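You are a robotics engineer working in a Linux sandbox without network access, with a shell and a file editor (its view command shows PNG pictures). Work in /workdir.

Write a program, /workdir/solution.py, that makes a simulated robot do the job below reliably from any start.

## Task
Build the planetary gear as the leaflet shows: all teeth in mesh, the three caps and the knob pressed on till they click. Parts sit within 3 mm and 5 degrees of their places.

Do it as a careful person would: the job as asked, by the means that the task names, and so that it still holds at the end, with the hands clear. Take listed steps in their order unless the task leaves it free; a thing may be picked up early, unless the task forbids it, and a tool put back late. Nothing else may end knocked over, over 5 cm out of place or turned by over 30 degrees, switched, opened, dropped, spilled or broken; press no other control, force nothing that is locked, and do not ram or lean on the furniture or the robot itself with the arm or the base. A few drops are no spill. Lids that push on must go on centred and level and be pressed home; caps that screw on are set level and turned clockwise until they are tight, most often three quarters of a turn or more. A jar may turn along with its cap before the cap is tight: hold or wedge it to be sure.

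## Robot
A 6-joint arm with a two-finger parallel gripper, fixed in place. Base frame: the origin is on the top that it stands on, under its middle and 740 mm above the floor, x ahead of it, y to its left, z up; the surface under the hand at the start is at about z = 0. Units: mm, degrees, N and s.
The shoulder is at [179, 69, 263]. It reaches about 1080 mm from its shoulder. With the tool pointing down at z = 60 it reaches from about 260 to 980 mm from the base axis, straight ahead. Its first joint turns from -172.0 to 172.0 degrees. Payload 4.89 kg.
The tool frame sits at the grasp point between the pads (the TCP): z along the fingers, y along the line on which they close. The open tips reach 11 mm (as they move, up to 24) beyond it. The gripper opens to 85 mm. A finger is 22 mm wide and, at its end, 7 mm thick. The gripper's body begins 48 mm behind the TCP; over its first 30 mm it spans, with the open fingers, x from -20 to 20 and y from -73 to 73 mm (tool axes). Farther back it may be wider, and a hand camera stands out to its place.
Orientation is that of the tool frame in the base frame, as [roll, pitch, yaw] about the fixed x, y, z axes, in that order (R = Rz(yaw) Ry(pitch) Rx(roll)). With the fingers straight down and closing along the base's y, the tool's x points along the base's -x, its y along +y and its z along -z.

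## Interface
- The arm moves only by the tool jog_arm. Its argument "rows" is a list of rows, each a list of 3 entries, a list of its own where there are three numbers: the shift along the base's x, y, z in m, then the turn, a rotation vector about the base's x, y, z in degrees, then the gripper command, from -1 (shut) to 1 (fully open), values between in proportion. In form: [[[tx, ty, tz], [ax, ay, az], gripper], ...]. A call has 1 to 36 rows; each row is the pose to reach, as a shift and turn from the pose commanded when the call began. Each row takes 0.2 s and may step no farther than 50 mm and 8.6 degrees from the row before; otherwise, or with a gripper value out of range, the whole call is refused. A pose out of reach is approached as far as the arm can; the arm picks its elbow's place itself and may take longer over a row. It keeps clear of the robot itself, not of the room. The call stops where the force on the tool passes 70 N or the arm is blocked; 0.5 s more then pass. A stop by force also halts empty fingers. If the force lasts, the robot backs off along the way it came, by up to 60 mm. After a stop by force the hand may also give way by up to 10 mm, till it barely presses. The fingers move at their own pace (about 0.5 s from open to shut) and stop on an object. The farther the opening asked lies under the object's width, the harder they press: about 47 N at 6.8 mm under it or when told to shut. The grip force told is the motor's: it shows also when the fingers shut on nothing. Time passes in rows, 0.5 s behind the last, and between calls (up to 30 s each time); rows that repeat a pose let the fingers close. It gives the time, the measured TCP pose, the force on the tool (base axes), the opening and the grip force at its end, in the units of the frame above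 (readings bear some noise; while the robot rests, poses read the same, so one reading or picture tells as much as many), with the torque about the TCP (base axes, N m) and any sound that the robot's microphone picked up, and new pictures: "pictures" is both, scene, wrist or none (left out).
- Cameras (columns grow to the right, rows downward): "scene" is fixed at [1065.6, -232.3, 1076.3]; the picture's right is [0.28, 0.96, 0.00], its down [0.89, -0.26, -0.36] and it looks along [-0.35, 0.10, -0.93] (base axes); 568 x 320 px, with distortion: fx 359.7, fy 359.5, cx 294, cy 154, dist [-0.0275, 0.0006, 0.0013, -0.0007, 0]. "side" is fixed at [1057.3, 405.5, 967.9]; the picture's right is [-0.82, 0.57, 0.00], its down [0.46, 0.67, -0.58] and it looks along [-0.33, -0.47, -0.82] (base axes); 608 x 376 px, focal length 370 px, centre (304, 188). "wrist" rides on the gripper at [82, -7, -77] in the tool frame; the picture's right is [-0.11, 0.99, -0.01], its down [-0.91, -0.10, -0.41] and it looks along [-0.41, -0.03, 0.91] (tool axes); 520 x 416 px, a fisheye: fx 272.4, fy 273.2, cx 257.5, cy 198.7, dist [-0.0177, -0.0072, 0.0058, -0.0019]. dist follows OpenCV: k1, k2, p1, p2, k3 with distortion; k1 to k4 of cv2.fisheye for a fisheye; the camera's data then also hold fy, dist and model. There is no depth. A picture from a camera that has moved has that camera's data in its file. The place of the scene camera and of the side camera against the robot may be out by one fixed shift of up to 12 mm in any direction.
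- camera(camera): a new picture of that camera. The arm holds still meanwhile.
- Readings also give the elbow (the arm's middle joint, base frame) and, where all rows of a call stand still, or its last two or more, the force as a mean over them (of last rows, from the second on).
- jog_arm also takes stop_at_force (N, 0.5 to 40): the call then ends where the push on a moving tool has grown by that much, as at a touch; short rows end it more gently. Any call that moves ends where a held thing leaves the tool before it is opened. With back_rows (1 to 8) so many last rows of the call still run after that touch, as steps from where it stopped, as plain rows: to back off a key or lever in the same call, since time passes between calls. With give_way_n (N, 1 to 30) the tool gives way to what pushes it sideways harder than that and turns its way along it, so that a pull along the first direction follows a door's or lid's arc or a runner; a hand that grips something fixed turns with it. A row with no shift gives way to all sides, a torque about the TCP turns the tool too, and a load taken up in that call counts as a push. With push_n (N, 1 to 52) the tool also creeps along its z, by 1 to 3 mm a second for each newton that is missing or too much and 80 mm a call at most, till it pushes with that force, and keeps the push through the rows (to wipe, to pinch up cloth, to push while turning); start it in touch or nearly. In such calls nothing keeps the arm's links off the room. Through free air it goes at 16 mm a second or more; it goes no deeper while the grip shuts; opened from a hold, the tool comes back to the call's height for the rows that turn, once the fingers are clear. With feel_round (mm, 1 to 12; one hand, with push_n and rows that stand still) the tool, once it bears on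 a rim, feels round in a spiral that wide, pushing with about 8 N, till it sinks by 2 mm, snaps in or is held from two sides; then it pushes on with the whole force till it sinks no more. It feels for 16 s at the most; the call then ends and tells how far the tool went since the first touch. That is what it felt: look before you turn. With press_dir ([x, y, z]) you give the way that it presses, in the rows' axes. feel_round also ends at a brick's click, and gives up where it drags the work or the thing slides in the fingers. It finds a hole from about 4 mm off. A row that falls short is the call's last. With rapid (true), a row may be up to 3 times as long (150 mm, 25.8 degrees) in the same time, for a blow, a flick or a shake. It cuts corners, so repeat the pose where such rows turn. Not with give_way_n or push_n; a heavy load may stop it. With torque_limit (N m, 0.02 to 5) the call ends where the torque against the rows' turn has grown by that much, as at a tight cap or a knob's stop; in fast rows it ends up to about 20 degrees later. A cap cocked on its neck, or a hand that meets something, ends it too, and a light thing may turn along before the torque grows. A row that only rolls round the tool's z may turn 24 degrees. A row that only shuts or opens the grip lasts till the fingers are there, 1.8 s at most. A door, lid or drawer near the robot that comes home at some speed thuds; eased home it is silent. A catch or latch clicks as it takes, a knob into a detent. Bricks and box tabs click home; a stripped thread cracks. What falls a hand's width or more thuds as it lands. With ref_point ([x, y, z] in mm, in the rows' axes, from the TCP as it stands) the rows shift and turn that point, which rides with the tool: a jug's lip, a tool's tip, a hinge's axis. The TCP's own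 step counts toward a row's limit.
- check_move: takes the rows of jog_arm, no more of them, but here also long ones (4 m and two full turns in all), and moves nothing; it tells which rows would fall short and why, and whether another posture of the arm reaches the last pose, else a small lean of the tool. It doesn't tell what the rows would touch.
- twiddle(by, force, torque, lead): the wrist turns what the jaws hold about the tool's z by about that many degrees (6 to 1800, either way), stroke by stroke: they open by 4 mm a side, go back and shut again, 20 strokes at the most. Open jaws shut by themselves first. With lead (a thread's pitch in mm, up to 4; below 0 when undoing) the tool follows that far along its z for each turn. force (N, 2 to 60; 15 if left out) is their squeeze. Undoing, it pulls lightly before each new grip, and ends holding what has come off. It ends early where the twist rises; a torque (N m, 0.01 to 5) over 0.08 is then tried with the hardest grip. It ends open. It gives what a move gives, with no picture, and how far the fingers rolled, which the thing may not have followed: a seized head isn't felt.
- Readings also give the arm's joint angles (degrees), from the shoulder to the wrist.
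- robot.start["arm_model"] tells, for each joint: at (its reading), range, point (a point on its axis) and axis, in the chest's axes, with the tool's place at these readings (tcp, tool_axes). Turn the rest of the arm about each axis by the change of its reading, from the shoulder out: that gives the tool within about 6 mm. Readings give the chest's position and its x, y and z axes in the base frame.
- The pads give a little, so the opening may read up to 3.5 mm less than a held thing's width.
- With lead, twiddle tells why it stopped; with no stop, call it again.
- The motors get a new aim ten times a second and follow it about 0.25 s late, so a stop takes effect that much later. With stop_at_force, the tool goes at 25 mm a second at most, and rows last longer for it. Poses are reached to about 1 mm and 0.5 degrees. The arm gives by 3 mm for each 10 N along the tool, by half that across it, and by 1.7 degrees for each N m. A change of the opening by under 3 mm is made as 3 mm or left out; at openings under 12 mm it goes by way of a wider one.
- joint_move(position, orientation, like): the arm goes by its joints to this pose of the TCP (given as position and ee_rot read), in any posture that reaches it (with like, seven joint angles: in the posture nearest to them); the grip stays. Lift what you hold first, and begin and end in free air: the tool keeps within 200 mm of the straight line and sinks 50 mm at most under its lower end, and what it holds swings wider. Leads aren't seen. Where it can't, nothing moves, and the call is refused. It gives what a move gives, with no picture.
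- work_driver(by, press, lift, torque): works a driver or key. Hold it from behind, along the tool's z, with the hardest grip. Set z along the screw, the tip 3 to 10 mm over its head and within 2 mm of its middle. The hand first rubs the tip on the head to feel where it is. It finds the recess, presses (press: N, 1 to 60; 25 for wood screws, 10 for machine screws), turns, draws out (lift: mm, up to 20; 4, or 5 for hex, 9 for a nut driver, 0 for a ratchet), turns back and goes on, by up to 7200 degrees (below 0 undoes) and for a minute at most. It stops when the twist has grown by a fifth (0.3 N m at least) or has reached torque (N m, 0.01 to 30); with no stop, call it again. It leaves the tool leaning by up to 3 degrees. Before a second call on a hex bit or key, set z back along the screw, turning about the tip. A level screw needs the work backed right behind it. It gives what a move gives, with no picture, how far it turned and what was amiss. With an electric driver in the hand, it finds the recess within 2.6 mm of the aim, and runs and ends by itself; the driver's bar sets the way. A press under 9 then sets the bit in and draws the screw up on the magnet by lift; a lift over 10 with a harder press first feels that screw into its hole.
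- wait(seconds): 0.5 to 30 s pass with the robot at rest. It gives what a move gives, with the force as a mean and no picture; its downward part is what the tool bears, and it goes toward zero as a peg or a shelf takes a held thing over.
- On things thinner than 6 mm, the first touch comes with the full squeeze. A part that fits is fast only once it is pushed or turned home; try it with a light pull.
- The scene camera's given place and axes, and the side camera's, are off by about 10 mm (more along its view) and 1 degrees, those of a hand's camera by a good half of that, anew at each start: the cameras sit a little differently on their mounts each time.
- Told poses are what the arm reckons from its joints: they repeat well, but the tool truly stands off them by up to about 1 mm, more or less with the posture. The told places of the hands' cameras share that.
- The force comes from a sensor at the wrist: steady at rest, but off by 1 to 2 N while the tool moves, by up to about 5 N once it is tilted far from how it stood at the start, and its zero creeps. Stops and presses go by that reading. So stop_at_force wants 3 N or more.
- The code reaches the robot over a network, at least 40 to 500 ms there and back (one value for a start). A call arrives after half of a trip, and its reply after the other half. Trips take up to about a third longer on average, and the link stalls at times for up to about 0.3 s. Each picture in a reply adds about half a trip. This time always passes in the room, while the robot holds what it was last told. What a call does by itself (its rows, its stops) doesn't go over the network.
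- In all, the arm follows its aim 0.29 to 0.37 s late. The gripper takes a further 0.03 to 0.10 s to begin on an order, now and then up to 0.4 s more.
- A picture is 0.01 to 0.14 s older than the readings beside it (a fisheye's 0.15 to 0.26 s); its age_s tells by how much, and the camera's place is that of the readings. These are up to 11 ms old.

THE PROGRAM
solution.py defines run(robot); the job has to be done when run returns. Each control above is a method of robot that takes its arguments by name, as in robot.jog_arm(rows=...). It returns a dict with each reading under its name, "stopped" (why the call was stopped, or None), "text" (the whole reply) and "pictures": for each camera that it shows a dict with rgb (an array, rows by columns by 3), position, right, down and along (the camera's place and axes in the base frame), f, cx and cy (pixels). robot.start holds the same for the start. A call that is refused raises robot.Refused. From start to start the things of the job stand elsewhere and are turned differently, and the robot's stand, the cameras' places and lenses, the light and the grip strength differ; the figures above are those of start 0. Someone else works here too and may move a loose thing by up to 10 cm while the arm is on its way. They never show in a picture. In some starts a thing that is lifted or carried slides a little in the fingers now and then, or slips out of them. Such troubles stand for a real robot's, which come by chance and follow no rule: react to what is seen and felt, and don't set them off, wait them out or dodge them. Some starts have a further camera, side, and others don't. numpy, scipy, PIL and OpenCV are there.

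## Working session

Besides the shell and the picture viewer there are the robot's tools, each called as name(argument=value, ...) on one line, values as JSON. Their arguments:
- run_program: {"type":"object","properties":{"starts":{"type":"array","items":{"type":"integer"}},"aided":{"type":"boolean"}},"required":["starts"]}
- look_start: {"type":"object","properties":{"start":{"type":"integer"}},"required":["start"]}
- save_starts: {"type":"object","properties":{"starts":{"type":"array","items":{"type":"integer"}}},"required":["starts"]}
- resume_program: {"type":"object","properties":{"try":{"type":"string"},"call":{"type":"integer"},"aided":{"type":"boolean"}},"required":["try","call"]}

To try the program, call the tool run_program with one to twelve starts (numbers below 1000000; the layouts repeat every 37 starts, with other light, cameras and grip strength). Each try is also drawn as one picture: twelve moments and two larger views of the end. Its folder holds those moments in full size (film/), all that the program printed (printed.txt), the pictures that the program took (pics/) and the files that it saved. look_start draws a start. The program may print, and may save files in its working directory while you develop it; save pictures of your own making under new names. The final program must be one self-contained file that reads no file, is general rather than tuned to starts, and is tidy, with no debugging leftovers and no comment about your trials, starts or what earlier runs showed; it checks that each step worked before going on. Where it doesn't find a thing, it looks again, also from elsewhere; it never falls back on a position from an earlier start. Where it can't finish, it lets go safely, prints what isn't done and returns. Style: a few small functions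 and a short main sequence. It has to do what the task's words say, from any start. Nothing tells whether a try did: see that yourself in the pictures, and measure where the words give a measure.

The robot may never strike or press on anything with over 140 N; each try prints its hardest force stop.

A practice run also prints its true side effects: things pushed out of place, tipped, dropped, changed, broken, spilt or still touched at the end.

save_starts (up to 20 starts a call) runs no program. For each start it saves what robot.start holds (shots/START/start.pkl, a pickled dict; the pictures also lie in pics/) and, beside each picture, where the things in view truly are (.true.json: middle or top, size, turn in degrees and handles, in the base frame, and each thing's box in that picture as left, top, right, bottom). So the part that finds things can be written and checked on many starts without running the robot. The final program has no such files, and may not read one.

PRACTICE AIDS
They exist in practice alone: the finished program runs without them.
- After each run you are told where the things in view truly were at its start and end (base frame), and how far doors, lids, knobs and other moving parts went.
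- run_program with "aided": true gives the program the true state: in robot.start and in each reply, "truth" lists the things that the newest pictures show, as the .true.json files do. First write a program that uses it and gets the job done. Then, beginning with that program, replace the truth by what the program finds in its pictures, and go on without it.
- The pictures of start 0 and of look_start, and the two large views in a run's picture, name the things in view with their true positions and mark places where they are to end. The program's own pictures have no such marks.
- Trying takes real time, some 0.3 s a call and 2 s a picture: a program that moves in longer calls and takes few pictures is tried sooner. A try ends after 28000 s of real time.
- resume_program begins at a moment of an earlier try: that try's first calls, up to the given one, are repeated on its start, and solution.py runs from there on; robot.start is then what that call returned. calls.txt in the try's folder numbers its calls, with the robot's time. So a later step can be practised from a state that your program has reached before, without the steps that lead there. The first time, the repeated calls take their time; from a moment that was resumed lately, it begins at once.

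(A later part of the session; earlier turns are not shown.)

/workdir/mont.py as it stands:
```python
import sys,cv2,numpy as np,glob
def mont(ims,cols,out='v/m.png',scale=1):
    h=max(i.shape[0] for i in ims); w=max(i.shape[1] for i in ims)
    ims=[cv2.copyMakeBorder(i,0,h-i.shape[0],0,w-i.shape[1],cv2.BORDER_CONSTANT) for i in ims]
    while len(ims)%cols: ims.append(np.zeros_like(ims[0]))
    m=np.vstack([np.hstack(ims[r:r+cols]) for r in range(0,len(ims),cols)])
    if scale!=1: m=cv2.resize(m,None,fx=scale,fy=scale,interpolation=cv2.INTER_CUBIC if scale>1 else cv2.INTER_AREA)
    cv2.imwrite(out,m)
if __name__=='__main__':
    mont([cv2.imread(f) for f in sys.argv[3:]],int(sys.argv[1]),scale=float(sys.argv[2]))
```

run_program(starts=[1,4,7,10,13,18,21,25,29,34], aided=true)

```text
start 1: the program ran to its end; ended at 723 s after 406 calls; force stops 0; side effects: none; picture: runs/023_start1/film.png
truly, at the start (base frame, mm): ring gear middle [683.0, -172.0, 0.0], turned 49.0 degrees; planet gear middle [805.0, 622.0, 6.0], turned -87.0 degrees; planet gear middle [783.0, 319.0, 6.0], turned 43.0 degrees; planet gear middle [626.0, 331.0, 6.0], turned 61.0 degrees; sun gear middle [686.0, 33.0, 26.0], turned -141.0 degrees; planet carrier middle [674.0, 509.0, -2.0], turned 21.0 degrees; axle cap middle [899.0, 239.0, 1.0], turned -138.0 degrees; axle cap middle [761.0, 51.0, 1.0], turned -52.0 degrees; axle cap middle [872.0, 54.0, 1.0], turned -90.0 degrees; drive knob middle [910.0, 557.0, 5.0], turned -106.0 degrees; gear leaflet middle [461.0, 272.0, 124.0], turned 83.0 degrees
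truly, at the end (base frame, mm): ring gear middle [747.0, 186.0, 12.0], turned 91.0 degrees; planet gear middle [769.0, 220.0, 17.0], turned -122.0 degrees; planet gear middle [707.0, 190.0, 17.0], turned -50.0 degrees; planet gear middle [764.0, 151.0, 17.0], turned -50.0 degrees; sun gear middle [747.0, 187.0, 38.0], turned -111.0 degrees; planet carrier middle [737.0, 187.0, 36.0], turned 86.0 degrees; axle cap middle [764.0, 151.0, 49.0], turned -98.0 degrees; axle cap middle [707.0, 190.0, 49.0], turned -145.0 degrees; axle cap middle [769.0, 220.0, 49.0], turned -45.0 degrees; drive knob middle [747.0, 187.0, 74.0], turned 47.0 degrees; gear leaflet middle [462.0, 272.0, 124.0], turned 83.0 degrees
Going on with the sun: the part slipped out of the fingers.
Going on with the cap: the part slipped out of the fingers.
Going on with the knob: the part slipped out of the fingers.
Going on with the knob: the knob has to be stood upright first.
The planetary gear is built.

start 4: the program ran to its end; ended at 869 s after 394 calls; force stops 0; side effects: pg carrier was dropped, not set down; picture: runs/023_start4/film.png
truly, at the start (base frame, mm): ring gear middle [580.0, -540.0, 7.0], turned 175.0 degrees; planet gear middle [783.0, -203.0, 14.0], turned 47.0 degrees; planet gear middle [723.0, 159.0, 14.0], turned 15.0 degrees; planet gear middle [830.0, -24.0, 14.0], turned 54.0 degrees; sun gear middle [864.0, -323.0, 36.0], turned 150.0 degrees; planet carrier middle [539.0, 47.0, 5.0], turned 108.0 degrees; axle cap middle [525.0, -310.0, 8.0], turned 3.0 degrees; axle cap middle [684.0, -324.0, 8.0], turned -153.0 degrees; axle cap middle [567.0, -327.0, 8.0], turned -11.0 degrees; drive knob middle [717.0, 39.0, 12.0], turned 101.0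 degrees; gear leaflet middle [370.0, -155.0, 122.0], turned 90.0 degrees
truly, at the end (base frame, mm): ring gear middle [656.0, -175.0, 20.0], turned -15.0 degrees; planet gear middle [614.0, -175.0, 26.0], turned 28.0 degrees; planet gear middle [677.0, -137.0, 26.0], turned -69.0 degrees; planet gear middle [678.0, -211.0, 26.0], turned 4.0 degrees; sun gear middle [656.0, -174.0, 48.0], turned 163.0 degrees; planet carrier middle [627.0, -57.0, 15.0], turned 74.0 degrees; axle cap middle [525.0, -310.0, 8.0], turned 3.0 degrees; axle cap middle [684.0, -324.0, 8.0], turned -153.0 degrees; axle cap middle [567.0, -327.0, 8.0], turned -11.0 degrees; drive knob middle [717.0, 39.0, 12.0], turned 101.0 degrees; gear leaflet middle [370.0, -155.0, 122.0], turned 90.0 degrees
Going on with the carrier: the part slipped out of the fingers.
Going on with the carrier: no carrier is in sight.
Going on with the carrier: no carrier is in sight.
Going on with the carrier: no carrier is in sight.
^^^^^^^^^^^^^^^^
RuntimeError: harness: step takes too long

start 7: the program ran to its end; ended at 784 s after 531 calls; force stops 0; side effects: none; picture: runs/023_start7/film.png
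truly, at the start (base frame, mm): ring gear middle [427.0, -794.0, 0.0], turned -60.0 degrees; planet gear middle [210.0, -345.0, 5.0], turned 164.0 degrees; planet gear middle [30.0, -608.0, 5.0], turned -37.0 degrees; planet gear middle [57.0, -489.0, 5.0], turned -151.0 degrees; sun gear middle [149.0, -470.0, 25.0], turned 168.0 degrees; planet carrier middle [-23.0, -276.0, -2.0], turned -161.0 degrees; axle cap middle [289.0, -829.0, 0.0], turned -153.0 degrees; axle cap middle [290.0, -723.0, 0.0], turned 20.0 degrees; axle cap middle [344.0, -561.0, 0.0], turned -131.0 degrees; drive knob middle [183.0, -707.0, 5.0], turned -79.0 degrees
truly, at the end (base frame, mm): ring gear middle [215.0, -591.0, 11.0], turned -74.0 degrees; planet gear middle [204.0, -553.0, 17.0], turned 96.0 degrees; planet gear middle [252.0, -601.0, 17.0], turned -49.0 degrees; planet gear middle [187.0, -619.0, 17.0], turned -170.0 degrees; sun gear middle [150.0, -561.0, 25.0], turned 56.0 degrees; planet carrier middle [-23.0, -276.0, -2.0], turned -161.0 degrees; axle cap middle [289.0, -829.0, 0.0], turned -153.0 degrees; axle cap middle [290.0, -723.0, 0.0], turned 20.0 degrees; axle cap middle [344.0, -561.0, 0.0], turned -131.0 degrees; drive knob middle [183.0, -707.0, 5.0], turned -79.0 degrees; gear leaflet middle [30.0, -805.0, 124.0], turned 133.0 degrees
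Going on with the sun: the part slipped out of the fingers.
Going on with the sun: the sun has to be stood upright first.
Going on with the sun: the sun has to be stood upright first.
Going on with the sun: the arm found no clear way.
Going on with the sun: the arm found no clear way.
Going on with the sun: the arm found no clear way.
Going on with the sun: the arm found no clear way.
^^^^^^^^^^^^^^^^
RuntimeError: harness: step takes too long

start 10: the program ran to its end; ended at 977 s after 494 calls; force stops 0; side effects: none; picture: runs/023_start10/film.png
truly, at the start (base frame, mm): ring gear middle [563.0, -372.0, 0.0], turned -152.0 degrees; planet gear middle [775.0, 200.0, 7.0], turned -93.0 degrees; planet gear middle [615.0, 94.0, 7.0], turned 52.0 degrees; planet gear middle [802.0, 309.0, 7.0], turned -5.0 degrees; sun gear middle [817.0, -90.0, 28.0], turned -105.0 degrees; planet carrier middle [583.0, 277.0, -2.0], turned -140.0 degrees; axle cap middle [748.0, -312.0, 1.0], turned -159.0 degrees; axle cap middle [678.0, -218.0, 1.0], turned 10.0 degrees; axle cap middle [869.0, -289.0, 1.0], turned 6.0 degrees; drive knob middle [553.0, 41.0, 5.0], turned -139.0 degrees; gear leaflet middle [398.0, -22.0, 126.0], turned 84.0 degrees
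truly, at the end (base frame, mm): ring gear middle [676.0, -49.0, 13.0], turned -44.0 degrees; planet gear middle [692.0, -88.0, 19.0], turned 152.0 degrees; planet gear middle [634.0, -45.0, 19.0], turned 6.0 degrees; planet gear middle [700.0, -15.0, 19.0], turned -88.0 degrees; sun gear middle [675.0, -49.0, 41.0], turned 173.0 degrees; planet carrier middle [688.0, 64.0, 8.0], turned -139.0 degrees; axle cap middle [748.0, -312.0, 1.0], turned -159.0 degrees; axle cap middle [678.0, -218.0, 1.0], turned 10.0 degrees; axle cap middle [869.0, -289.0, 1.0], turned 6.0 degrees; drive knob middle [553.0, 41.0, 5.0], turned -139.0 degrees; gear leaflet middle [398.0, -22.0, 126.0], turned 84.0 degrees
Going on with the sun: the part slipped out of the fingers.
Going on with the sun: the sun has to be stood upright first.
Going on with the carrier: the part slipped out of the fingers.
Going on with the carrier: no carrier is in sight.
Going on with the carrier: no carrier is in sight.
Going on with the carrier: no carrier is in sight.
Going on with the carrier: no carrier is in sight.
^^^^^^^^^^^^^^^^
RuntimeError: harness: step takes too long

start 13: the program ran to its end; ended at 1192 s after 696 calls; force stops 0; side effects: none; picture: runs/023_start13/film.png
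truly, at the start (base frame, mm): ring gear middle [625.0, -78.0, -2.0], turned 139.0 degrees; planet gear middle [769.0, 426.0, 4.0], turned -105.0 degrees; planet gear middle [885.0, 438.0, 4.0], turned 146.0 degrees; planet gear middle [863.0, 624.0, 4.0], turned -5.0 degrees; sun gear middle [781.0, 126.0, 24.0], turned -160.0 degrees; planet carrier middle [667.0, 585.0, -4.0], turned -74.0 degrees; axle cap middle [813.0, -75.0, -1.0], turned -92.0 degrees; axle cap middle [829.0, 174.0, -1.0], turned 26.0 degrees; axle cap middle [776.0, 358.0, -1.0], turned -166.0 degrees; drive knob middle [645.0, 414.0, 3.0], turned -36.0 degrees; gear leaflet middle [440.0, 304.0, 115.0], turned 80.0 degrees
truly, at the end (base frame, mm): ring gear middle [704.0, 260.0, 10.0], turned 18.0 degrees; planet gear middle [666.0, 264.0, 15.0], turned -109.0 degrees; planet gear middle [720.0, 224.0, 15.0], turned -157.0 degrees; planet gear middle [727.0, 291.0, 15.0], turned 12.0 degrees; sun gear middle [704.0, 260.0, 35.0], turned -163.0 degrees; planet carrier middle [708.0, 251.0, 33.0], turned -157.0 degrees; axle cap middle [727.0, 290.0, 45.0], turned 48.0 degrees; axle cap middle [666.0, 264.0, 45.0], turned 99.0 degrees; axle cap middle [719.0, 225.0, 45.0], turned -178.0 degrees; drive knob middle [704.0, 260.0, 69.0], turned -97.0 degrees; gear leaflet middle [440.0, 304.0, 115.0], turned 80.0 degrees
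Going on with the sun: the part slipped out of the fingers.
Going on with the sun: the sun has to be stood upright first.
Going on with the cap: the part slipped out of the fingers.
Going on with the cap: the cap was hemmed in.
Going on with the cap: the cap has to be stood upright first.
Going on with the cap: the cap has to be stood upright first.
Going on with the cap: the part slipped out of the fingers.
Going on with the cap: the cap has to be stood upright first.
Going on with the cap: the cap has to be stood upright first.
Going on with the knob: the part slipped out of the fingers.
The planetary gear is built.

start 18: the program ran to its end; ended at 797 s after 349 calls; force stops 0; side effects: none; picture: runs/023_start18/film.png
truly, at the start (base frame, mm): ring gear middle [668.0, -95.0, 5.0], turned 45.0 degrees; planet gear middle [730.0, 449.0, 11.0], turned 109.0 degrees; planet gear middle [629.0, 752.0, 11.0], turned 66.0 degrees; planet gear middle [901.0, 568.0, 11.0], turned 67.0 degrees; sun gear middle [779.0, 146.0, 31.0], turned -167.0 degrees; planet carrier middle [436.0, 624.0, 3.0], turned 23.0 degrees; axle cap middle [646.0, 187.0, 6.0], turned -90.0 degrees; axle cap middle [571.0, 417.0, 6.0], turned -42.0 degrees; axle cap middle [833.0, 27.0, 6.0], turned -141.0 degrees; drive knob middle [616.0, 154.0, 10.0], turned 133.0 degrees; gear leaflet middle [374.0, 199.0, 135.0], turned 92.0 degrees
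truly, at the end (base frame, mm): ring gear middle [665.0, 288.0, 17.0], turned 156.0 degrees; planet gear middle [625.0, 288.0, 23.0], turned 51.0 degrees; planet gear middle [684.0, 323.0, 23.0], turned 51.0 degrees; planet gear middle [685.0, 254.0, 23.0], turned 122.0 degrees; sun gear middle [710.0, 315.0, 30.0], turned 174.0 degrees; planet carrier middle [436.0, 624.0, 3.0], turned 23.0 degrees; axle cap middle [646.0, 187.0, 6.0], turned -90.0 degrees; axle cap middle [571.0, 417.0, 6.0], turned -42.0 degrees; axle cap middle [833.0, 27.0, 6.0], turned -141.0 degrees; drive knob middle [616.0, 154.0, 10.0], turned 133.0 degrees; gear leaflet middle [374.0, 200.0, 135.0], turned 92.0 degrees
Going on with the sun: the part slipped out of the fingers.
Going on with the sun: -1.0036185117342882 is not a number from -1 to 1.
Going on with the sun: -1.0036185117342882 is not a number from -1 to 1.
Going on with the sun: -1.0036185117342882 is not a number from -1 to 1.
Going on with the sun: -1.0036185117342882 is not a number from -1 to 1.
Going on with the sun: -1.0036185117342882 is not a number from -1 to 1.
^^^^^^^^^^^^^^^^
RuntimeError: harness: step takes too long

start 21: the program ran to its end; ended at 1619 s after 913 calls; force stops 0; side effects: none; picture: runs/023_start21/film.png
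truly, at the start (base frame, mm): ring gear middle [644.0, 45.0, -2.0], turned 98.0 degrees; planet gear middle [856.0, 341.0, 4.0], turned 177.0 degrees; planet gear middle [808.0, 425.0, 4.0], turned 13.0 degrees; planet gear middle [640.0, 421.0, 4.0], turned -99.0 degrees; sun gear middle [544.0, 349.0, 25.0], turned 20.0 degrees; planet carrier middle [659.0, 537.0, -4.0], turned 122.0 degrees; axle cap middle [783.0, -35.0, -1.0], turned 162.0 degrees; axle cap middle [680.0, 700.0, -1.0], turned 110.0 degrees; axle cap middle [836.0, 214.0, -1.0], turned 162.0 degrees; drive knob middle [759.0, 126.0, 3.0], turned 165.0 degrees; gear leaflet middle [412.0, 311.0, 114.0], turned 88.0 degrees
truly, at the end (base frame, mm): ring gear middle [697.0, 275.0, 10.0], turned 149.0 degrees; planet gear middle [720.0, 241.0, 16.0], turned 170.0 degrees; planet gear middle [717.0, 312.0, 16.0], turned 4.0 degrees; planet gear middle [656.0, 273.0, 16.0], turned 173.0 degrees; sun gear middle [698.0, 275.0, 37.0], turned 16.0 degrees; planet carrier middle [687.0, 275.0, 35.0], turned 93.0 degrees; axle cap middle [720.0, 241.0, 48.0], turned 28.0 degrees; axle cap middle [716.0, 312.0, 48.0], turned 54.0 degrees; axle cap middle [657.0, 273.0, 48.0], turned 28.0 degrees; drive knob middle [698.0, 275.0, 74.0], turned -80.0 degrees; gear leaflet middle [412.0, 311.0, 114.0], turned 88.0 degrees
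Going on with the carrier: the part slipped out of the fingers.
Going on with the cap: the part slipped out of the fingers.
Going on with the cap: the cap has moved.
Going on with the cap: the cap has moved.
Going on with the cap: the cap has moved.
Going on with the cap: the cap has moved.
Going on with the cap: the cap has to be stood upright first.
Going on with the cap: the cap has to be stood upright first.
Going on with the cap: the cap has to be stood upright first.
Going on with the cap: the part slipped out of the fingers.
Going on with the cap: the cap has to be stood upright first.
Going on with the cap: the cap has moved.
Going on with the cap: the cap has to be stood upright first.
Going on with the cap: the cap has to be stood upright first.
Going on with the cap: the cap has to be stood upright first.
Going on with the knob: the part slipped out of the fingers.
Going on with the knob: the knob has to be stood upright first.
The planetary gear is built.

start 25: the program ran to its end; ended at 878 s after 510 calls; force stops 0; side effects: none; picture: runs/023_start25/film.png
truly, at the start (base frame, mm): ring gear middle [589.0, 1.0, -3.0], turned 139.0 degrees; planet gear middle [763.0, 540.0, 3.0], turned -45.0 degrees; planet gear middle [633.0, 591.0, 3.0], turned 101.0 degrees; planet gear middle [847.0, 58.0, 3.0], turned -147.0 degrees; sun gear middle [768.0, 449.0, 24.0], turned -151.0 degrees; planet carrier middle [609.0, 504.0, -5.0], turned 86.0 degrees; axle cap middle [704.0, 752.0, -2.0], turned -152.0 degrees; axle cap middle [811.0, 317.0, -2.0], turned 104.0 degrees; axle cap middle [875.0, -21.0, -2.0], turned -88.0 degrees; drive knob middle [551.0, 209.0, 2.0], turned -31.0 degrees; gear leaflet middle [385.0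, 401.0, 114.0], turned 91.0 degrees
truly, at the end (base frame, mm): ring gear middle [682.0, 281.0, 9.0], turned -127.0 degrees; planet gear middle [642.0, 280.0, 15.0], turned 3.0 degrees; planet gear middle [702.0, 316.0, 15.0], turned -140.0 degrees; planet gear middle [703.0, 246.0, 15.0], turned -165.0 degrees; sun gear middle [682.0, 280.0, 36.0], turned -137.0 degrees; planet carrier middle [672.0, 280.0, 34.0], turned 91.0 degrees; axle cap middle [702.0, 316.0, 47.0], turned -169.0 degrees; axle cap middle [642.0, 280.0, 47.0], turned 39.0 degrees; axle cap middle [703.0, 245.0, 47.0], turned -117.0 degrees; drive knob middle [682.0, 280.0, 73.0], turned 69.0 degrees; gear leaflet middle [385.0, 401.0, 114.0], turned 91.0 degrees
Going on with the ring: the part slipped out of the fingers.
Going on with the planet: the part slipped out of the fingers.
Going on with the knob: the part slipped out of the fingers.
Going on with the knob: the knob has to be stood upright first.
Going on with the knob: the knob has moved.
Going on with the knob: no knob is in sight.
The planetary gear is built.

start 29: the program ran to its end; ended at 1072 s after 573 calls; force stops 0; side effects: none; picture: runs/023_start29/film.png
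truly, at the start (base frame, mm): ring gear middle [760.0, -116.0, 5.0], turned 156.0 degrees; planet gear middle [786.0, 330.0, 11.0], turned 14.0 degrees; planet gear middle [875.0, 287.0, 11.0], turned -113.0 degrees; planet gear middle [662.0, 412.0, 11.0], turned -46.0 degrees; sun gear middle [842.0, -242.0, 31.0], turned -6.0 degrees; planet carrier middle [745.0, 561.0, 3.0], turned 158.0 degrees; axle cap middle [926.0, 142.0, 6.0], turned 33.0 degrees; axle cap middle [922.0, 98.0, 6.0], turned -159.0 degrees; axle cap middle [864.0, 2.0, 6.0], turned 35.0 degrees; drive knob middle [616.0, 240.0, 10.0], turned 8.0 degrees; gear leaflet middle [481.0, 63.0, 124.0], turned 89.0 degrees
truly, at the end (base frame, mm): ring gear middle [760.0, 172.0, 16.0], turned -125.0 degrees; planet gear middle [722.0, 169.0, 22.0], turned 27.0 degrees; planet gear middle [782.0, 140.0, 22.0], turned 2.0 degrees; planet gear middle [778.0, 207.0, 22.0], turned -44.0 degrees; sun gear middle [761.0, 172.0, 42.0], turned -9.0 degrees; planet carrier middle [751.0, 171.0, 39.0], turned 94.0 degrees; axle cap middle [722.0, 169.0, 52.0], turned -27.0 degrees; axle cap middle [782.0, 140.0, 52.0], turned -158.0 degrees; axle cap middle [777.0, 207.0, 52.0], turned 28.0 degrees; drive knob middle [761.0, 172.0, 76.0], turned -27.0 degrees; gear leaflet middle [481.0, 63.0, 124.0], turned 89.0 degrees
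Going on with the ring: the ring has moved.
Going on with the planet: the part slipped out of the fingers.
Going on with the sun: the part slipped out of the fingers.
Going on with the sun: the sun has to be stood upright first.
Going on with the sun: the part slipped out of the fingers.
Going on with the sun: the sun has to be stood upright first.
Going on with the cap: the part slipped out of the fingers.
The planetary gear is built.

start 34: the program ran to its end; ended at 1303 s after 714 calls; force stops 0; side effects: pg planet0 was dropped, not set down; picture: runs/023_start34/film.png
truly, at the start (base frame, mm): ring gear middle [618.0, -437.0, 4.0], turned -79.0 degrees; planet gear middle [642.0, 1.0, 10.0], turned 146.0 degrees; planet gear middle [915.0, -20.0, 10.0], turned 137.0 degrees; planet gear middle [597.0, -60.0, 10.0], turned -60.0 degrees; sun gear middle [526.0, -242.0, 31.0], turned -35.0 degrees; planet carrier middle [693.0, 192.0, 2.0], turned 63.0 degrees; axle cap middle [770.0, -118.0, 5.0], turned 103.0 degrees; axle cap middle [962.0, -410.0, 5.0], turned 136.0 degrees; axle cap middle [807.0, -427.0, 5.0], turned -100.0 degrees; drive knob middle [773.0, 129.0, 9.0], turned -55.0 degrees; gear leaflet middle [372.0, -194.0, 135.0], turned 88.0 degrees
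truly, at the end (base frame, mm): ring gear middle [663.0, -208.0, 16.0], turned -35.0 degrees; planet gear middle [681.0, -243.0, 22.0], turned -143.0 degrees; planet gear middle [683.0, -173.0, 22.0], turned 121.0 degrees; planet gear middle [622.0, -207.0, 22.0], turned -143.0 degrees; sun gear middle [663.0, -208.0, 43.0], turned 71.0 degrees; planet carrier middle [653.0, -207.0, 40.0], turned 89.0 degrees; axle cap middle [622.0, -207.0, 54.0], turned 87.0 degrees; axle cap middle [683.0, -174.0, 54.0], turned 148.0 degrees; axle cap middle [682.0, -243.0, 54.0], turned -178.0 degrees; drive knob middle [663.0, -208.0, 79.0], turned 72.0 degrees; gear leaflet middle [371.0, -194.0, 135.0], turned 88.0 degrees
Going on with the planet: the part slipped out of the fingers.
Going on with the sun: the part slipped out of the fingers.
Going on with the sun: the sun has to be stood upright first.
Going on with the carrier: the part slipped out of the fingers.
Going on with the carrier: the part slipped out of the fingers.
Going on with the carrier: the part slipped out of the fingers.
Going on with the cap: the part slipped out of the fingers.
Going on with the cap: the cap has to be stood upright first.
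Going on with the cap: the fingers did not get hold of the part.
Going on with the cap: the part slipped out of the fingers.
Going on with the knob: the part slipped out of the fingers.
Going on with the knob: the knob has to be stood upright first.
The planetary gear is built.
```

```bash
cd /workdir && cat dev.py; for s in 4 10; do echo == $s; awk '/HARNESS drop carrier/{f=1} f' runs/023_start$s/log.txt | cut -c1-210 | head -32; done
```

```text
import glob,pickle,json,time,sys
import numpy as np
np.set_printoptions(suppress=True,precision=2,linewidth=170)
for f in sorted(glob.glob('/workdir/src/[a-y]_*.py')): exec(compile(open(f).read(),f,'exec'))
from mont import mont
def toolof(L):
    M=frame(L['position']); M[:3,:3]=Rotation.from_euler('xyz',L['ee_rot'],degrees=True).as_matrix(); return M
def wview(L,err=np.eye(4)): return View(L['pictures']['wrist'],toolof(L),L['finger_gap'],err)
def overlay(v,shape,pose,size=440,text='',pad=1.25,draw=True):
    pts,px,n=v.outline(shape,pose); allp=v.pixels(apply(pose,shape.rims[:,:3]))
    c=(allp.max(0)+allp.min(0))/2; r=(allp.max(0)-allp.min(0)).max()/2*pad+4; k=2*r/size
    img=np.asarray(v.lens['rgb'])[...,::-1].copy(); e=cv2.morphologyEx(v.clear,cv2.MORPH_GRADIENT,np.ones((2,2)))>0
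    if draw: img[e]=(255,0,255)
    im=cv2.warpAffine(img,np.array([[k,0,c[0]-r],[0,k,c[1]-r]]),(size,size),flags=cv2.INTER_CUBIC|cv2.WARP_INVERSE_MAP)
    if draw:
        for p in (px-c+r)/k: cv2.circle(im,(int(round(p[0])),int(round(p[1]))),1,(0,255,0),-1)
    cv2.putText(im,text,(3,14),0,.5,(0,0,255),1); return im
def ps(p): return f"({p[0,3]:.2f},{p[1,3]:.2f},{p[2,3]:.2f}) yaw {yaw_of(p):.1f} tilt {tilt_of(p):.1f}"
KN={'ring gear':'ring','planet gear':'planet','sun gear':'sun','planet carrier':'carrier','axle cap':'cap','drive knob':'knob','gear leaflet':'leaflet'}
def truths(L):
    out=[]
    for t in L.get('truth',[]):
        if t['name'] not in KN: continue
        k=KN[t['name']]; c=np.array(t['centre'],float)
        if k=='carrier': c[:2]+=polar(10.1*t['size'][0]/88.1,t['yaw']-90)
        out.append((k,c,t))
    return out
class Run:
    def __init__(s,name):
        s.d=glob.glob(f'/workdir/runs/{name}')[0]; s.R=pickle.load(open(s.d+'/rec.pkl','rb')); s.__dict__.update(s.R)
        s.files=sorted(glob.glob(s.d+'/pics/*wrist.png'),key=lambda f:int(f.split('/')[-1].split('_')[0]))
        if len(s.files)==len(s.shots)+1: s.files=s.files[1:]
        assert len(s.files)==len(s.shots),(len(s.files),len(s.shots))
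        s.shapes=kit_shapes(s.scale)
    def view(s,n):
        L=s.shots[n]; L['pictures']['wrist']['rgb']=cv2.imread(s.files[n])[...,::-1].copy(); v=wview(L,s.err); v.n=n; return v
    def true(s,n,kind): return [(c,t) for k,c,t in truths(s.shots[n]) if k==kind]
ALL=['012_start0']+[f'013_start{i}' for i in range(1,13)]+[f'014_start{i}' for i in range(13,25)]+[f'015_start{i}' for i in range(25,37)]
def crop(v,c,r,size=220,text=''):
    p=v.pixels(np.array(c,float)); k=2*r*v.lens['f']/norm(v.pose[:3,3]-c)/size
    im=cv2.warpAffine(np.asarray(v.lens['rgb'])[...,::-1].copy(),np.array([[k,0,p[0]-k*size/2],[0,k,p[1]-k*size/2]]),(size,size),flags=cv2.INTER_CUBIC|cv2.WARP_INVERSE_MAP)
    cv2.putText(im,text,(3,14),0,.45,(0,0,255),1); return im
== 4
HARNESS drop carrier (621.37,-69.53,104.06) yaw 69.3 tilt 0.3 from plate 110
TROUBLE the part slipped out of the fingers 324.6 None
  loose 40 knob(716,40)1.3 cap(569,-327)1.5 cap(526,-311)1.5 cap(685,-324)1.5 knob(678,-143)0.9
  seated 41 [0.42 1.19 0.  ] 0.11 TRUE-EST [-18.45 114.69 -30.77] yaw 74.0 tilt 25
  loose 41 cap(685,-324)1.5 cap(526,-311)1.5 cap(568,-327)1.5 knob(716,40)1.3
STEP Step(kind='carrier', axle=None, height=27, entry=41) 337.1
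  loose 42 knob(715,40)1.3 cap(568,-327)1.5 cap(684,-323)1.5 cap(526,-311)1.5
  loose 43 knob(717,40)1.3 knob(615,-179)0.9 cap(568,-327)1.5 cap(684,-323)1.5 cap(526,-311)1.5
  loose 44 cap(682,-324)1.5 cap(566,-328)1.5 knob(717,40)1.3 knob(615,-179)0.9 cap(526,-311)1.5
  loose 45 knob(719,39)1.3 cap(682,-324)1.5 cap(566,-328)1.5 knob(615,-179)0.9 cap(526,-311)1.5
  loose 46 knob(717,39)1.3 cap(686,-325)1.5 cap(570,-328)1.5 knob(682,-217)0.9 knob(610,-182)0.9 cap(526,-311)1.5
  loose 47 cap(567,-329)1.5 cap(525,-313)1.5 cap(684,-325)1.5 knob(717,39)1.3 knob(610,-182)0.9
  loose 48 cap(567,-329)1.5 cap(525,-313)1.5 cap(684,-325)1.5 knob(717,39)1.3 knob(610,-182)0.9
  loose 49 knob(718,41)1.3 cap(561,-73)1.0 cap(634,-35)0.9 cap(567,-329)1.5 cap(525,-313)1.5 cap(684,-325)1.5 knob(610,-182)0.9
  loose 50 knob(716,39)1.3 cap(567,-329)1.5 cap(525,-313)1.5 cap(684,-325)1.5 knob(610,-182)0.9
  loose 51 cap(567,-329)1.5 cap(525,-313)1.5 cap(684,-325)1.5 knob(610,-182)0.9
  loose 52 cap(684,-325)1.5 cap(567,-329)1.5 cap(525,-313)1.5 knob(610,-182)0.9
  loose 53 knob(717,39)1.3 cap(684,-325)1.5 cap(567,-329)1.5 cap(525,-313)1.5 knob(610,-182)0.9
  examine 53 (712.92,-46.58,-0.30) yaw 0.0 tilt 0.0 0.01
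  any way 56 (665.04,-78.93,16.58) yaw -20.1 tilt 164.4 0.11 TRUE-EST [-27.06  20.24   3.72] yaw 74.0 tilt 25
  loose 57 cap(683,-323)1.5 cap(524,-311)1.5 cap(567,-327)1.5 knob(717,39)1.3 knob(610,-182)0.9
  examine 57 (590.46,-307.31,-0.30) yaw 0.0 tilt 0.0 0.01
  any way 60 (568.70,-291.13,-7.62) yaw 156.5 tilt 113.6 0.08 TRUE-EST [ 67.85 226.22  24.82] yaw 74.0 tilt 25
  loose 61 knob(716,40)1.3 cap(683,-323)1.5 cap(524,-311)1.5 cap(567,-327)1.5
  loose 62 knob(716,40)1.3 cap(683,-323)1.5 cap(524,-311)1.5 cap(567,-327)1.5
  examine 62 (526.40,-195.06,-0.30) yaw 0.0 tilt 0.0 0.01
  any way 65 (504.08,-185.21,-20.59) yaw -12.0 tilt 174.7 0.03 TRUE-EST [132.72 124.91  41.06] yaw 74.0 tilt 25
  loose 66 cap(683,-323)1.5 cap(567,-327)1.5 cap(524,-310)1.5
  loose 67 cap(565,-327)1.5 cap(522,-311)1.5 cap(681,-323)1.5
TROUBLE no carrier is in sight 565.0 None
  loose 68 cap(522,-310)1.5 cap(565,-327)1.5 cap(681,-323)1.5 knob(676,-204)0.9
  seated 69 [-0.84  0.28 -0.  ] 0.14 TRUE-EST [-18.45 114.69 -30.77] yaw 74.0 tilt 25
== 10
HARNESS drop carrier (664.03,69.65,98.76) yaw 59.4 tilt 0.1 from plate 119
TROUBLE the part slipped out of the fingers 445.3 thud
  loose 53 knob(552,42)1.4 cap(677,-218)1.5 cap(680,72)1.0 cap(869,-288)1.5 cap(747,-311)1.5
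  seated 54 [-0.38  1.09 -0.  ] 0.13 TRUE-EST [  5.97 121.01 -30.77] yaw -139.0 tilt 14
  loose 54 cap(678,-218)1.5 knob(552,42)1.4 cap(680,72)1.0 cap(869,-288)1.5 cap(747,-311)1.5
STEP Step(kind='carrier', axle=None, height=27, entry=41) 455.9
  loose 55 knob(552,42)1.4 cap(677,-218)1.5 cap(747,-312)1.5 cap(869,-289)1.5
  loose 56 knob(552,40)1.4 cap(677,-218)1.5 cap(747,-312)1.5 cap(869,-289)1.5
  loose 57 cap(869,-289)1.5 cap(677,-217)1.4 cap(747,-311)1.4 knob(552,40)1.4
  loose 58 cap(657,87)1.0 cap(869,-289)1.5 cap(677,-217)1.4 cap(747,-311)1.4 knob(552,40)1.4
  loose 59 knob(551,41)1.4 cap(677,-219)1.5 cap(869,-289)1.5 cap(747,-311)1.4
  loose 60 cap(746,-312)1.5 cap(868,-290)1.5 cap(676,-218)1.4 knob(551,41)1.4
  loose 61 cap(868,-288)1.5 cap(746,-312)1.5 cap(676,-218)1.4 knob(551,41)1.4
  loose 62 knob(553,41)1.4 cap(720,50)1.0 cap(868,-288)1.5 cap(746,-312)1.5 cap(676,-218)1.4
  loose 63 knob(553,41)1.4 cap(720,50)1.0 cap(868,-288)1.5 cap(746,-312)1.5 cap(676,-218)1.4
  examine 63 (551.89,-21.06,-6.43) yaw 0.0 tilt 0.0 0.02
  any way 66 (507.87,-27.69,5.10) yaw -25.2 tilt 139.0 0.06 TRUE-EST [170.01  99.52   6.68] yaw -139.0 tilt 14
  loose 67 knob(553,42)1.3 cap(868,-288)1.5 cap(746,-312)1.5 cap(676,-218)1.4
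  examine 67 (550.92,-20.69,-6.43) yaw 0.0 tilt 0.0 0.01
  any way 70 (528.19,-16.66,27.16) yaw 16.6 tilt 15.1 0.04 TRUE-EST [153.34  87.29 -23.99] yaw -139.0 tilt 14
  loose 71 knob(553,42)1.3 cap(868,-288)1.5 cap(746,-312)1.5 cap(676,-218)1.4
  loose 72 knob(552,41)1.4 cap(680,73)1.0 cap(868,-288)1.5 cap(746,-312)1.5 cap(676,-218)1.4
  loose 73 cap(748,-312)1.5 cap(869,-289)1.5 cap(678,-218)1.5 knob(552,41)1.4 cap(680,73)1.0
  loose 74 cap(747,-311)1.5 cap(868,-289)1.5 cap(678,-218)1.5 knob(552,41)1.4 cap(680,73)1.0
TROUBLE no carrier is in sight 604.8 None
  loose 75 cap(747,-311)1.5 cap(868,-289)1.5 cap(678,-218)1.5 knob(552,41)1.4 cap(680,73)1.0
  seated 76 [-1.41  0.63 -0.  ] 0.12 TRUE-EST [  5.97 121.01 -30.77] yaw -139.0 tilt 14
  loose 76 cap(747,-311)1.5 cap(868,-289)1.5 cap(678,-218)1.5 knob(552,41)1.4 cap(680,73)1.0
STEP Step(kind='carrier', axle=None, height=27, entry=41) 615.8
  loose 77 knob(552,42)1.4 cap(747,-312)1.5 cap(677,-218)1.5 cap(869,-290)1.5 carrier(548,-19)0.9
  loose 78 knob(552,40)1.4 cap(679,71)1.1 cap(747,-312)1.5 cap(677,-218)1.5 cap(869,-290)1.5
  loose 79 cap(869,-289)1.5 cap(747,-311)1.4 cap(677,-217)1.4 knob(552,40)1.4 cap(679,71)1.1
```

```bash
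cd /workdir && for s in 7 18; do echo == $s; awk '/HARNESS drop sun/{f=1} f' runs/023_start$s/log.txt | grep -v loose | cut -c1-210 | head -52; done
```

```text
== 7
HARNESS drop sun (195.47,-561.03,68.41) yaw 16.3 tilt 0.3 from plate 35
TROUBLE the part slipped out of the fingers 248.2 None
  seated 34 [ 1.47 -0.27 -0.  ] 0.09 TRUE-EST [-65.38  29.9  -11.43] yaw 54.0 tilt 88
STEP Step(kind='sun', axle=None, height=0, entry=27) 258.1
  examine 41 (167.29,-573.18,-7.17) yaw 0.0 tilt 0.0 0.07
  any way 44 (175.03,-580.04,23.60) yaw -136.1 tilt 87.5 0.28 TRUE-EST [ 0.07 -0.27 -0.02] yaw 54.0 tilt 88
  no route [-119.22  319.94 -104.18   10.62   55.32  102.84]
  no route [-120.91  313.94  -99.66    8.2    55.6    99.91]
  chosen 386 459 20 [-112.46  300.21  -81.22   24.76   35.42  -74.1 ] 4
  part sun 41 45 (174.93,-580.09,23.28) yaw -136.1 tilt 87.5 0.27 0.28 TRUE-EST [ 0.18 -0.22  0.3 ] yaw 54.0 tilt 88
  still 0.31
  gripped 13.2 13.5 30.1
TROUBLE the sun has to be stood upright first 337.9 None
  no route [-59.23 681.65 -45.57  -0.85 -47.99 -88.85]
  no route [-82.48 338.29 -32.67  -8.27 -47.46 -78.83]
  no route [-91.08 332.69 -49.16   1.2  -47.99 -91.61]
  no route [-88.46 360.81 -44.08  -1.71 -47.98 -87.7 ]
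  no route [-61.06 789.31   0.27 -28.25 -40.57 -50.44]
  no route [-80.32 368.7  -28.7  -10.58 -47.1  -75.7 ]
  no route [-93.77 437.64  -3.   -26.14 -41.81 -53.64]
  no route [ -61.37  590.2   -97.12   30.04  -39.38 -132.34]
  no route [-100.29  517.56   17.58  -40.27  -28.72  -29.56]
  no route [-98.04 542.18  18.77 -41.18 -27.25 -27.63]
  no route [-86.11 389.38 -39.55  -4.31 -47.85 -84.2 ]
  no route [-103.49  533.21   26.31  -47.2    -9.98   -9.12]
  no route [ -89.08  293.1   -94.56   28.36  -40.5  -129.73]
  no route [-91.49 465.3   -0.23 -27.93 -40.77 -50.94]
  no route [-86.78 438.85   4.92 -31.32 -38.44 -45.61]
  no route [ -81.83  268.11  -85.24   22.44  -43.62 -120.91]
  no route [-94.3  506.97  20.54 -42.54 -24.76 -24.54]
  no route [-95.94 567.21  19.8  -41.96 -25.86 -25.88]
  no route [-101.17  555.93   26.61  -47.45   -8.28   -7.53]
  no route [-87.54 720.44  -1.39 -27.18  41.22  52.07]
  no route [ -92.33  265.88  -98.13   30.71  -38.9  -133.41]
  no route [-106.4   576.87   25.85  -46.81  -12.11  -11.14]
  no route [ -84.79  238.83  -89.28   24.97  -42.43 -124.62]
  no route [-108.76  556.21   25.4   -46.44  -13.83  -12.81]
  no route [-104.17  598.17   26.21  -47.12  -10.48   -9.59]
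  no route [-89.4  493.22   2.15 -29.48 -39.77 -48.53]
  no route [-84.77 468.1    6.88 -32.65 -37.37 -43.45]
  no route [-92.2  533.37  21.42 -43.22 -23.33 -22.85]
  no route [-89.36 604.47 -48.31   0.71  48.    90.96]
  no route [-110.86  535.28   26.82  -47.64    6.78    6.15]
  no route [-113.49  516.84   27.04  -47.82    4.83    4.37]
  no route [ -68.52  523.74 -118.93   45.94  -15.79 -165.25]
  no route [-86.73 526.2  -99.1   31.35  38.41 134.44]
  no route [ -78.76  497.87 -119.53   46.44   13.83  167.2 ]
  no route [-100.26  243.85  -66.72   28.47  -29.38 -137.87]
  no route [-81.86 794.19  36.02 -33.42  23.39  31.03]
  no route [-112.82  545.56   44.92  -39.78    4.61    5.51]
  no route [ -97.77  196.34  -80.4    37.84  -14.07 -162.62]
  no route [-104.64  230.36  -81.96   38.98   -9.8  -168.12]
== 18
HARNESS drop sun (690.31,263.38,72.67) yaw 26.9 tilt 0.5 from plate 36
TROUBLE the part slipped out of the fingers 285.6 None
  seated 34 [1.42 0.36 0.  ] 0.07 TRUE-EST [ 45.39  26.32 -12.74] yaw 174.0 tilt 90
STEP Step(kind='sun', axle=None, height=0, entry=27) 298.1
  examine 39 (708.09,296.12,-1.56) yaw 0.0 tilt 0.0 0.04
  any way 42 (706.47,283.31,29.96) yaw 171.7 tilt 88.5 0.26 TRUE-EST [-0.3  -1.07 -0.8 ] yaw 174.0 tilt 90
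  chosen 365 471 15 [ 30.77 795.59 -12.55 -42.03 -41.17 -36.14] 0
  part sun 39 43 (706.38,283.38,29.81) yaw 171.7 tilt 88.5 0.26 0.23 TRUE-EST [-0.21 -1.15 -0.66] yaw 174.0 tilt 90
  still 0.25
TROUBLE -1.0036185117342882 is not a number from -1 to 1 389.1 None
  seated 45 [-0.95  0.22  0.  ] 0.05 TRUE-EST [ 45.39  26.32 -12.74] yaw 174.0 tilt 90
STEP Step(kind='sun', axle=None, height=0, entry=27) 403.4
  examine 50 (712.32,332.63,-1.56) yaw 0.0 tilt 0.0 0.04
  any way 53 (705.97,282.60,30.53) yaw 173.2 tilt 89.8 0.24 TRUE-EST [ 0.18 -0.38 -0.66] yaw 174.0 tilt 90
  chosen 379 482 15 [ 29.57 769.57   2.98 -33.3  -36.81 137.64] 1
  part sun 50 54 (706.00,282.58,30.18) yaw 173.2 tilt 89.8 0.24 0.24 TRUE-EST [ 0.15 -0.35 -0.32] yaw 174.0 tilt 90
  still 0.27
TROUBLE -1.0036185117342882 is not a number from -1 to 1 489.0 None
  seated 56 [0.98 1.16 0.  ] 0.09 TRUE-EST [ 45.39  26.32 -12.74] yaw 174.0 tilt 90
STEP Step(kind='sun', axle=None, height=0, entry=27) 503.4
  examine 61 (707.23,296.73,-1.56) yaw 0.0 tilt 0.0 0.06
  any way 64 (706.47,283.40,29.64) yaw 165.1 tilt 88.4 0.26 TRUE-EST [-0.28 -1.16 -0.55] yaw 174.0 tilt 90
  chosen 389 485 15 [ 28.18 745.33  16.54 -25.6  -31.85 -47.76] 2
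  part sun 61 65 (706.38,283.41,29.60) yaw 165.1 tilt 88.4 0.26 0.26 TRUE-EST [-0.2  -1.17 -0.51] yaw 174.0 tilt 90
  still 0.27
TROUBLE -1.0036185117342882 is not a number from -1 to 1 594.1 None
  seated 67 [-0.76 -0.73 -0.  ] 0.05 TRUE-EST [ 45.39  26.32 -12.74] yaw 174.0 tilt 90
STEP Step(kind='sun', axle=None, height=0, entry=27) 608.1
  examine 71 (712.34,333.94,-1.56) yaw 0.0 tilt 0.0 0.05
  any way 74 (706.07,282.72,30.07) yaw 173.4 tilt 89.2 0.25 TRUE-EST [ 0.09 -0.49 -0.55] yaw 174.0 tilt 90
  chosen 402 502 15 [ 26.48 720.13  25.87 -18.87 -26.34 127.61] 3
  part sun 71 75 (706.02,282.73,29.96) yaw 173.4 tilt 89.2 0.25 0.29 TRUE-EST [ 0.14 -0.51 -0.43] yaw 174.0 tilt 90
  still 0.3
TROUBLE -1.0036185117342882 is not a number from -1 to 1 683.2 None
  seated 77 [ 1.33  0.94 -0.  ] 0.1 TRUE-EST [ 45.39  26.32 -12.74] yaw 174.0 tilt 90
STEP Step(kind='sun', axle=None, height=0, entry=27) 697.1
  examine 82 (707.88,297.11,-1.56) yaw 0.0 tilt 0.0 0.06
  any way 85 (706.41,283.22,30.16) yaw 167.6 tilt 88.9 0.27 TRUE-EST [-0.2  -0.99 -0.82] yaw 174.0 tilt 90
  chosen 404 501 15 [ 26.25 792.03  23.36 -34.73 -25.8  125.25] 4
  part sun 82 86 (706.41,283.23,30.05) yaw 167.6 tilt 88.9 0.27 0.3 TRUE-EST [-0.2  -1.01 -0.71] yaw 174.0 tilt 90
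  still 0.3
TROUBLE -1.0036185117342882 is not a number from -1 to 1 782.4 None
  seated 88 [0.64 1.24 0.  ] 0.07 TRUE-EST [ 45.39  26.32 -12.74] yaw 174.0 tilt 90
STEP Step(kind='sun', axle=None, height=0, entry=27) 796.4
Traceback (most recent call last):
  File "solution.py", line 1466, in run
    try: _run(Counted(robot))
         ~~~~^^^^^^^^^^^^^^^^
  File "solution.py", line 1427, in run
    fit(bench, todo[0])
    ~~~^^^^^^^^^^^^^^^^
  File "solution.py", line 1409, in fit
```

```bash
cd /workdir && awk '/HARNESS drop sun/{f=1} f' runs/023_start7/log.txt | grep -v -e loose | uniq -w 10 -c | cut -c1-230 | tail -n +10 | head -60; grep -n 't 33[0-9]\|t 3[4-9][0-9]' runs/023_start7/moves.txt | cut -c1-200 | uniq -f1 | head -30
```

```text
      1   still 0.31
      1   gripped 13.2 13.5 30.1
      1 TROUBLE the sun has to be stood upright first 337.9 None
     40   no route [-59.23 681.65 -45.57  -0.85 -47.99 -88.85]
      1   aside stopped in row 15: the force on the tool changed by as much as was asked; the commanded pose now lies on the row's line, as far along as the tool got [ 0.3 -0.4  0.6] 87.82524868767716
     25   no route [-97.55 424.24 271.83   0.     0.   -67.55]
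      1   seated 47 [-0.22  1.3  -0.  ] 0.05 TRUE-EST [-64.38  29.9  -11.43] yaw 55.0 tilt 88
      1 STEP Step(kind='sun', axle=None, height=0, entry=27) 369.6
      1   examine 52 (167.83,-572.29,-7.17) yaw 0.0 tilt 0.0 0.07
      1   any way 55 (176.03,-579.58,23.31) yaw -122.8 tilt 87.3 0.31 TRUE-EST [ 0.36 -0.32  0.16] yaw 55.0 tilt 88
      2   no route [-120.87  316.9   -97.66    6.97   55.71   98.42]
      1   chosen 386 460 20 [-112.58  301.77  -80.24   24.06   35.86  -75.3 ] 4
      1   part sun 52 56 (176.03,-579.54,23.11) yaw -122.8 tilt 87.3 0.3 0.3 TRUE-EST [ 0.37 -0.36  0.36] yaw 55.0 tilt 88
      1   still 0.32
      1   gripped 13.2 13.5 26.0
      1 TROUBLE the sun has to be stood upright first 443.8 None
     40   no route [-59.29 681.45 -46.32  -0.79 -48.   -88.94]
      1   aside stopped in row 15: the force on the tool changed by as much as was asked; the commanded pose now lies on the row's line, as far along as the tool got [-0.5 -1.1  0.5] 87.56163832340087
     37   no route [-97.56 426.97 271.83   0.     0.   -82.56]
      1   seated 57 [0.75 0.43 0.  ] 0.05 TRUE-EST [-64.38  29.9  -11.43] yaw 56.0 tilt 88
      1 STEP Step(kind='sun', axle=None, height=0, entry=27) 472.0
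      1   examine 64 (169.72,-573.03,-7.17) yaw 0.0 tilt 0.0 0.07
      1   any way 67 (176.73,-579.76,23.60) yaw -133.0 tilt 88.1 0.29 TRUE-EST [-0.    0.31  0.3 ] yaw 56.0 tilt 88
      2   no route [-120.83  321.02  -95.62    5.61   55.81   96.77]
      1   chosen 387 462 20 [-112.68  303.83  -79.67   23.49   36.21  -76.28] 4
      1 TROUBLE the arm found no clear way 545.9 None
      1   seated 69 [-0.9  -1.08 -0.  ] 0.06 TRUE-EST [-64.38  29.9  -11.43] yaw 56.0 tilt 88
      1 STEP Step(kind='sun', axle=None, height=0, entry=27) 558.1
      1   examine 74 (168.22,-573.79,-7.17) yaw 0.0 tilt 0.0 0.06
      1   any way 77 (176.66,-579.64,23.08) yaw -134.0 tilt 87.6 0.3 TRUE-EST [0.03 0.15 0.56] yaw 56.0 tilt 88
      2   no route [-120.84  320.52  -95.98    5.74   55.81   96.92]
      1   chosen 386 462 20 [-112.69  303.69  -79.76   23.46   36.23  -76.33] 4
      1 TROUBLE the arm found no clear way 624.1 None
      1   seated 79 [0.39 1.01 0.  ] 0.06 TRUE-EST [-64.38  29.9  -11.43] yaw 56.0 tilt 88
      1 STEP Step(kind='sun', axle=None, height=0, entry=27) 638.7
      1   examine 83 (165.71,-571.15,-7.17) yaw 0.0 tilt 0.0 0.08
      1   any way 86 (176.83,-579.48,22.97) yaw -121.5 tilt 87.0 0.28 TRUE-EST [-0.09  0.09  0.31] yaw 56.0 tilt 88
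      2   no route [-120.84  321.24  -95.03    5.42   55.83   96.54]
      1   chosen 385 460 20 [-112.77  304.33  -78.83   23.14   36.41  -76.85] 4
      1 TROUBLE the arm found no clear way 695.3 None
      1   seated 88 [-0.22  1.47 -0.  ] 0.06 TRUE-EST [-64.38  29.9  -11.43] yaw 56.0 tilt 88
      1 STEP Step(kind='sun', axle=None, height=0, entry=27) 709.3
      1   examine 93 (168.28,-572.67,-7.17) yaw 0.0 tilt 0.0 0.06
      1   any way 96 (176.62,-579.74,23.27) yaw -122.4 tilt 87.6 0.29 TRUE-EST [0.07 0.24 0.35] yaw 56.0 tilt 88
      2   no route [-120.84  320.59  -95.8     5.75   55.8    96.94]
      1   chosen 386 462 20 [-112.69  303.8   -79.54   23.46   36.23  -76.33] 4
      1 TROUBLE the arm found no clear way 770.2 None
      1   seated 98 [0.45 0.92 0.  ] 0.05 TRUE-EST [-64.38  29.9  -11.43] yaw 56.0 tilt 88
      1 STEP Step(kind='sun', axle=None, height=0, entry=27) 784.1
      1 Traceback (most recent call last):
      1   File "solution.py", line 1466, in run
      1     try: _run(Counted(robot))
      1          ~~~~^^^^^^^^^^^^^^^^
      1   File "solution.py", line 1427, in run
      1     fit(bench, todo[0])
      1     ~~~^^^^^^^^^^^^^^^^
      1   File "solution.py", line 1409, in fit
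      1     put_on(bench, step)
      1     ~~~~~~^^^^^^^^^^^^^
      1   File "solution.py", line 1393, in put_on
145:191 t 331.1 [133.2, -546.3, 81.1] [-161.0, 36.3, 158.5] F [0.5, -0.8, 1.1] gap 38.0 0.1   PIC45
146:192 t 332.7 [133.2, -546.3, 81.1] [-161.0, 36.3, 158.5] F [0.7, -1.2, 1.0] gap 20.0 0.0   
147:193 t 335.0 [132.7, -542.5, 44.6] [-160.6, 38.3, 156.6] F [0.2, -0.7, 1.3] gap 20.0 0.1   
148:194 t 336.5 [132.7, -542.5, 44.7] [-160.6, 38.3, 156.7] F [0.4, -0.7, 1.6] gap 13.2 30.1   
149:195 t 337.9 [132.6, -542.6, 79.0] [-160.7, 38.3, 156.6] F [0.1, -0.6, 0.2] gap 13.2 29.2   
150:196 t 338.8 [132.6, -542.7, 79.0] [-160.6, 38.3, 156.6] F [0.3, -0.5, 0.2] gap 13.2 29.8   
151:197 t 350.7 [132.6, -542.8, 43.1] [-160.4, 38.6, 156.8] F [0.3, -0.4, 0.6] gap 13.2 29.4  stopped in row 15: the force on the tool changed by as much as was ask 
152:198 t 352.2 [132.7, -541.9, 43.1] [-160.4, 38.6, 156.9] F [0.0, -1.0, 0.8] gap 20.8 0.2   
153:199 t 353.5 [132.6, -542.3, 79.2] [-160.4, 38.6, 156.8] F [-0.1, -0.8, 0.5] gap 20.8 0.0   
154:211 t 362.8 [88.6, -498.7, 285.8] [179.8, 9.7, 135.0] F [0.3, -0.9, 0.2] gap 20.8 0.0   
155:212 t 365.3 [88.7, -498.9, 286.5] [179.9, 9.7, 135.0] F [0.5, -0.5, 0.0] gap 84.8 0.0   PIC46
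156:214 t 368.3 [243.8, -598.7, 104.2] [-179.9, -0.1, 165.0] F [-0.2, -0.3, 0.2] gap 84.8 0.2   
157:215 t 369.6 [243.6, -598.5, 104.4] [-179.8, 0.0, 165.0] F [-0.1, -0.3, 0.0] gap 84.8 0.0   PIC47
158:217 t 371.9 [204.8, -587.3, 293.0] [-180.0, 0.1, 165.0] F [-0.2, -0.6, -0.6] gap 84.8 0.0   
159:218 t 373.2 [204.7, -588.5, 292.8] [179.9, 0.0, 165.0] F [0.3, -0.4, 0.0] gap 84.8 0.1   PIC48
160:221 t 376.2 [78.6, -374.0, 278.3] [-179.9, -19.8, 165.2] F [-0.2, 0.4, -0.8] gap 84.8 0.1   
161:222 t 377.5 [78.6, -374.3, 278.4] [-180.0, -19.9, 165.2] F [-0.3, 0.2, -0.9] gap 84.8 0.1   PIC49
162:224 t 381.8 [387.2, -800.2, 286.2] [179.9, 9.6, 149.8] F [0.1, -0.6, 0.1] gap 84.8 0.0   
163:225 t 383.1 [386.7, -800.2, 286.4] [179.9, 9.7, 149.9] F [0.2, -0.6, 0.1] gap 84.8 0.0   PIC50
164:227 t 387.2 [131.0, -248.5, 252.6] [-179.7, -31.7, 150.0] F [-0.7, 0.8, -1.8] gap 84.8 0.1   
165:228 t 388.5 [131.2, -249.0, 253.0] [-179.9, -31.9, 150.0] F [-0.8, 0.9, -1.5] gap 84.8 0.1   PIC51
166:230 t 394.0 [107.0, -559.2, 102.5] [-178.9, 1.0, 6.8] F [0.5, 0.0, -0.1] gap 84.8 0.1   
167:231 t 394.9 [100.6, -574.3, 97.5] [-180.0, -0.2, 0.0] F [0.2, 0.2, -0.1] gap 84.8 0.1   
168:232 t 396.2 [100.7, -574.1, 97.7] [-180.0, -0.2, 0.0] F [0.4, 0.3, -0.2] gap 84.8 0.1   PIC52
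169:234 t 398.0 [175.7, -572.3, 105.3] [-179.9, 10.1, 0.0] F [-0.4, 0.1, -0.7] gap 84.8 0.0   
170:235 t 399.3 [175.6, -572.3, 105.3] [-179.9, 10.0, -0.1] F [-0.5, -0.1, -0.6] gap 84.8 0.1   PIC53
```

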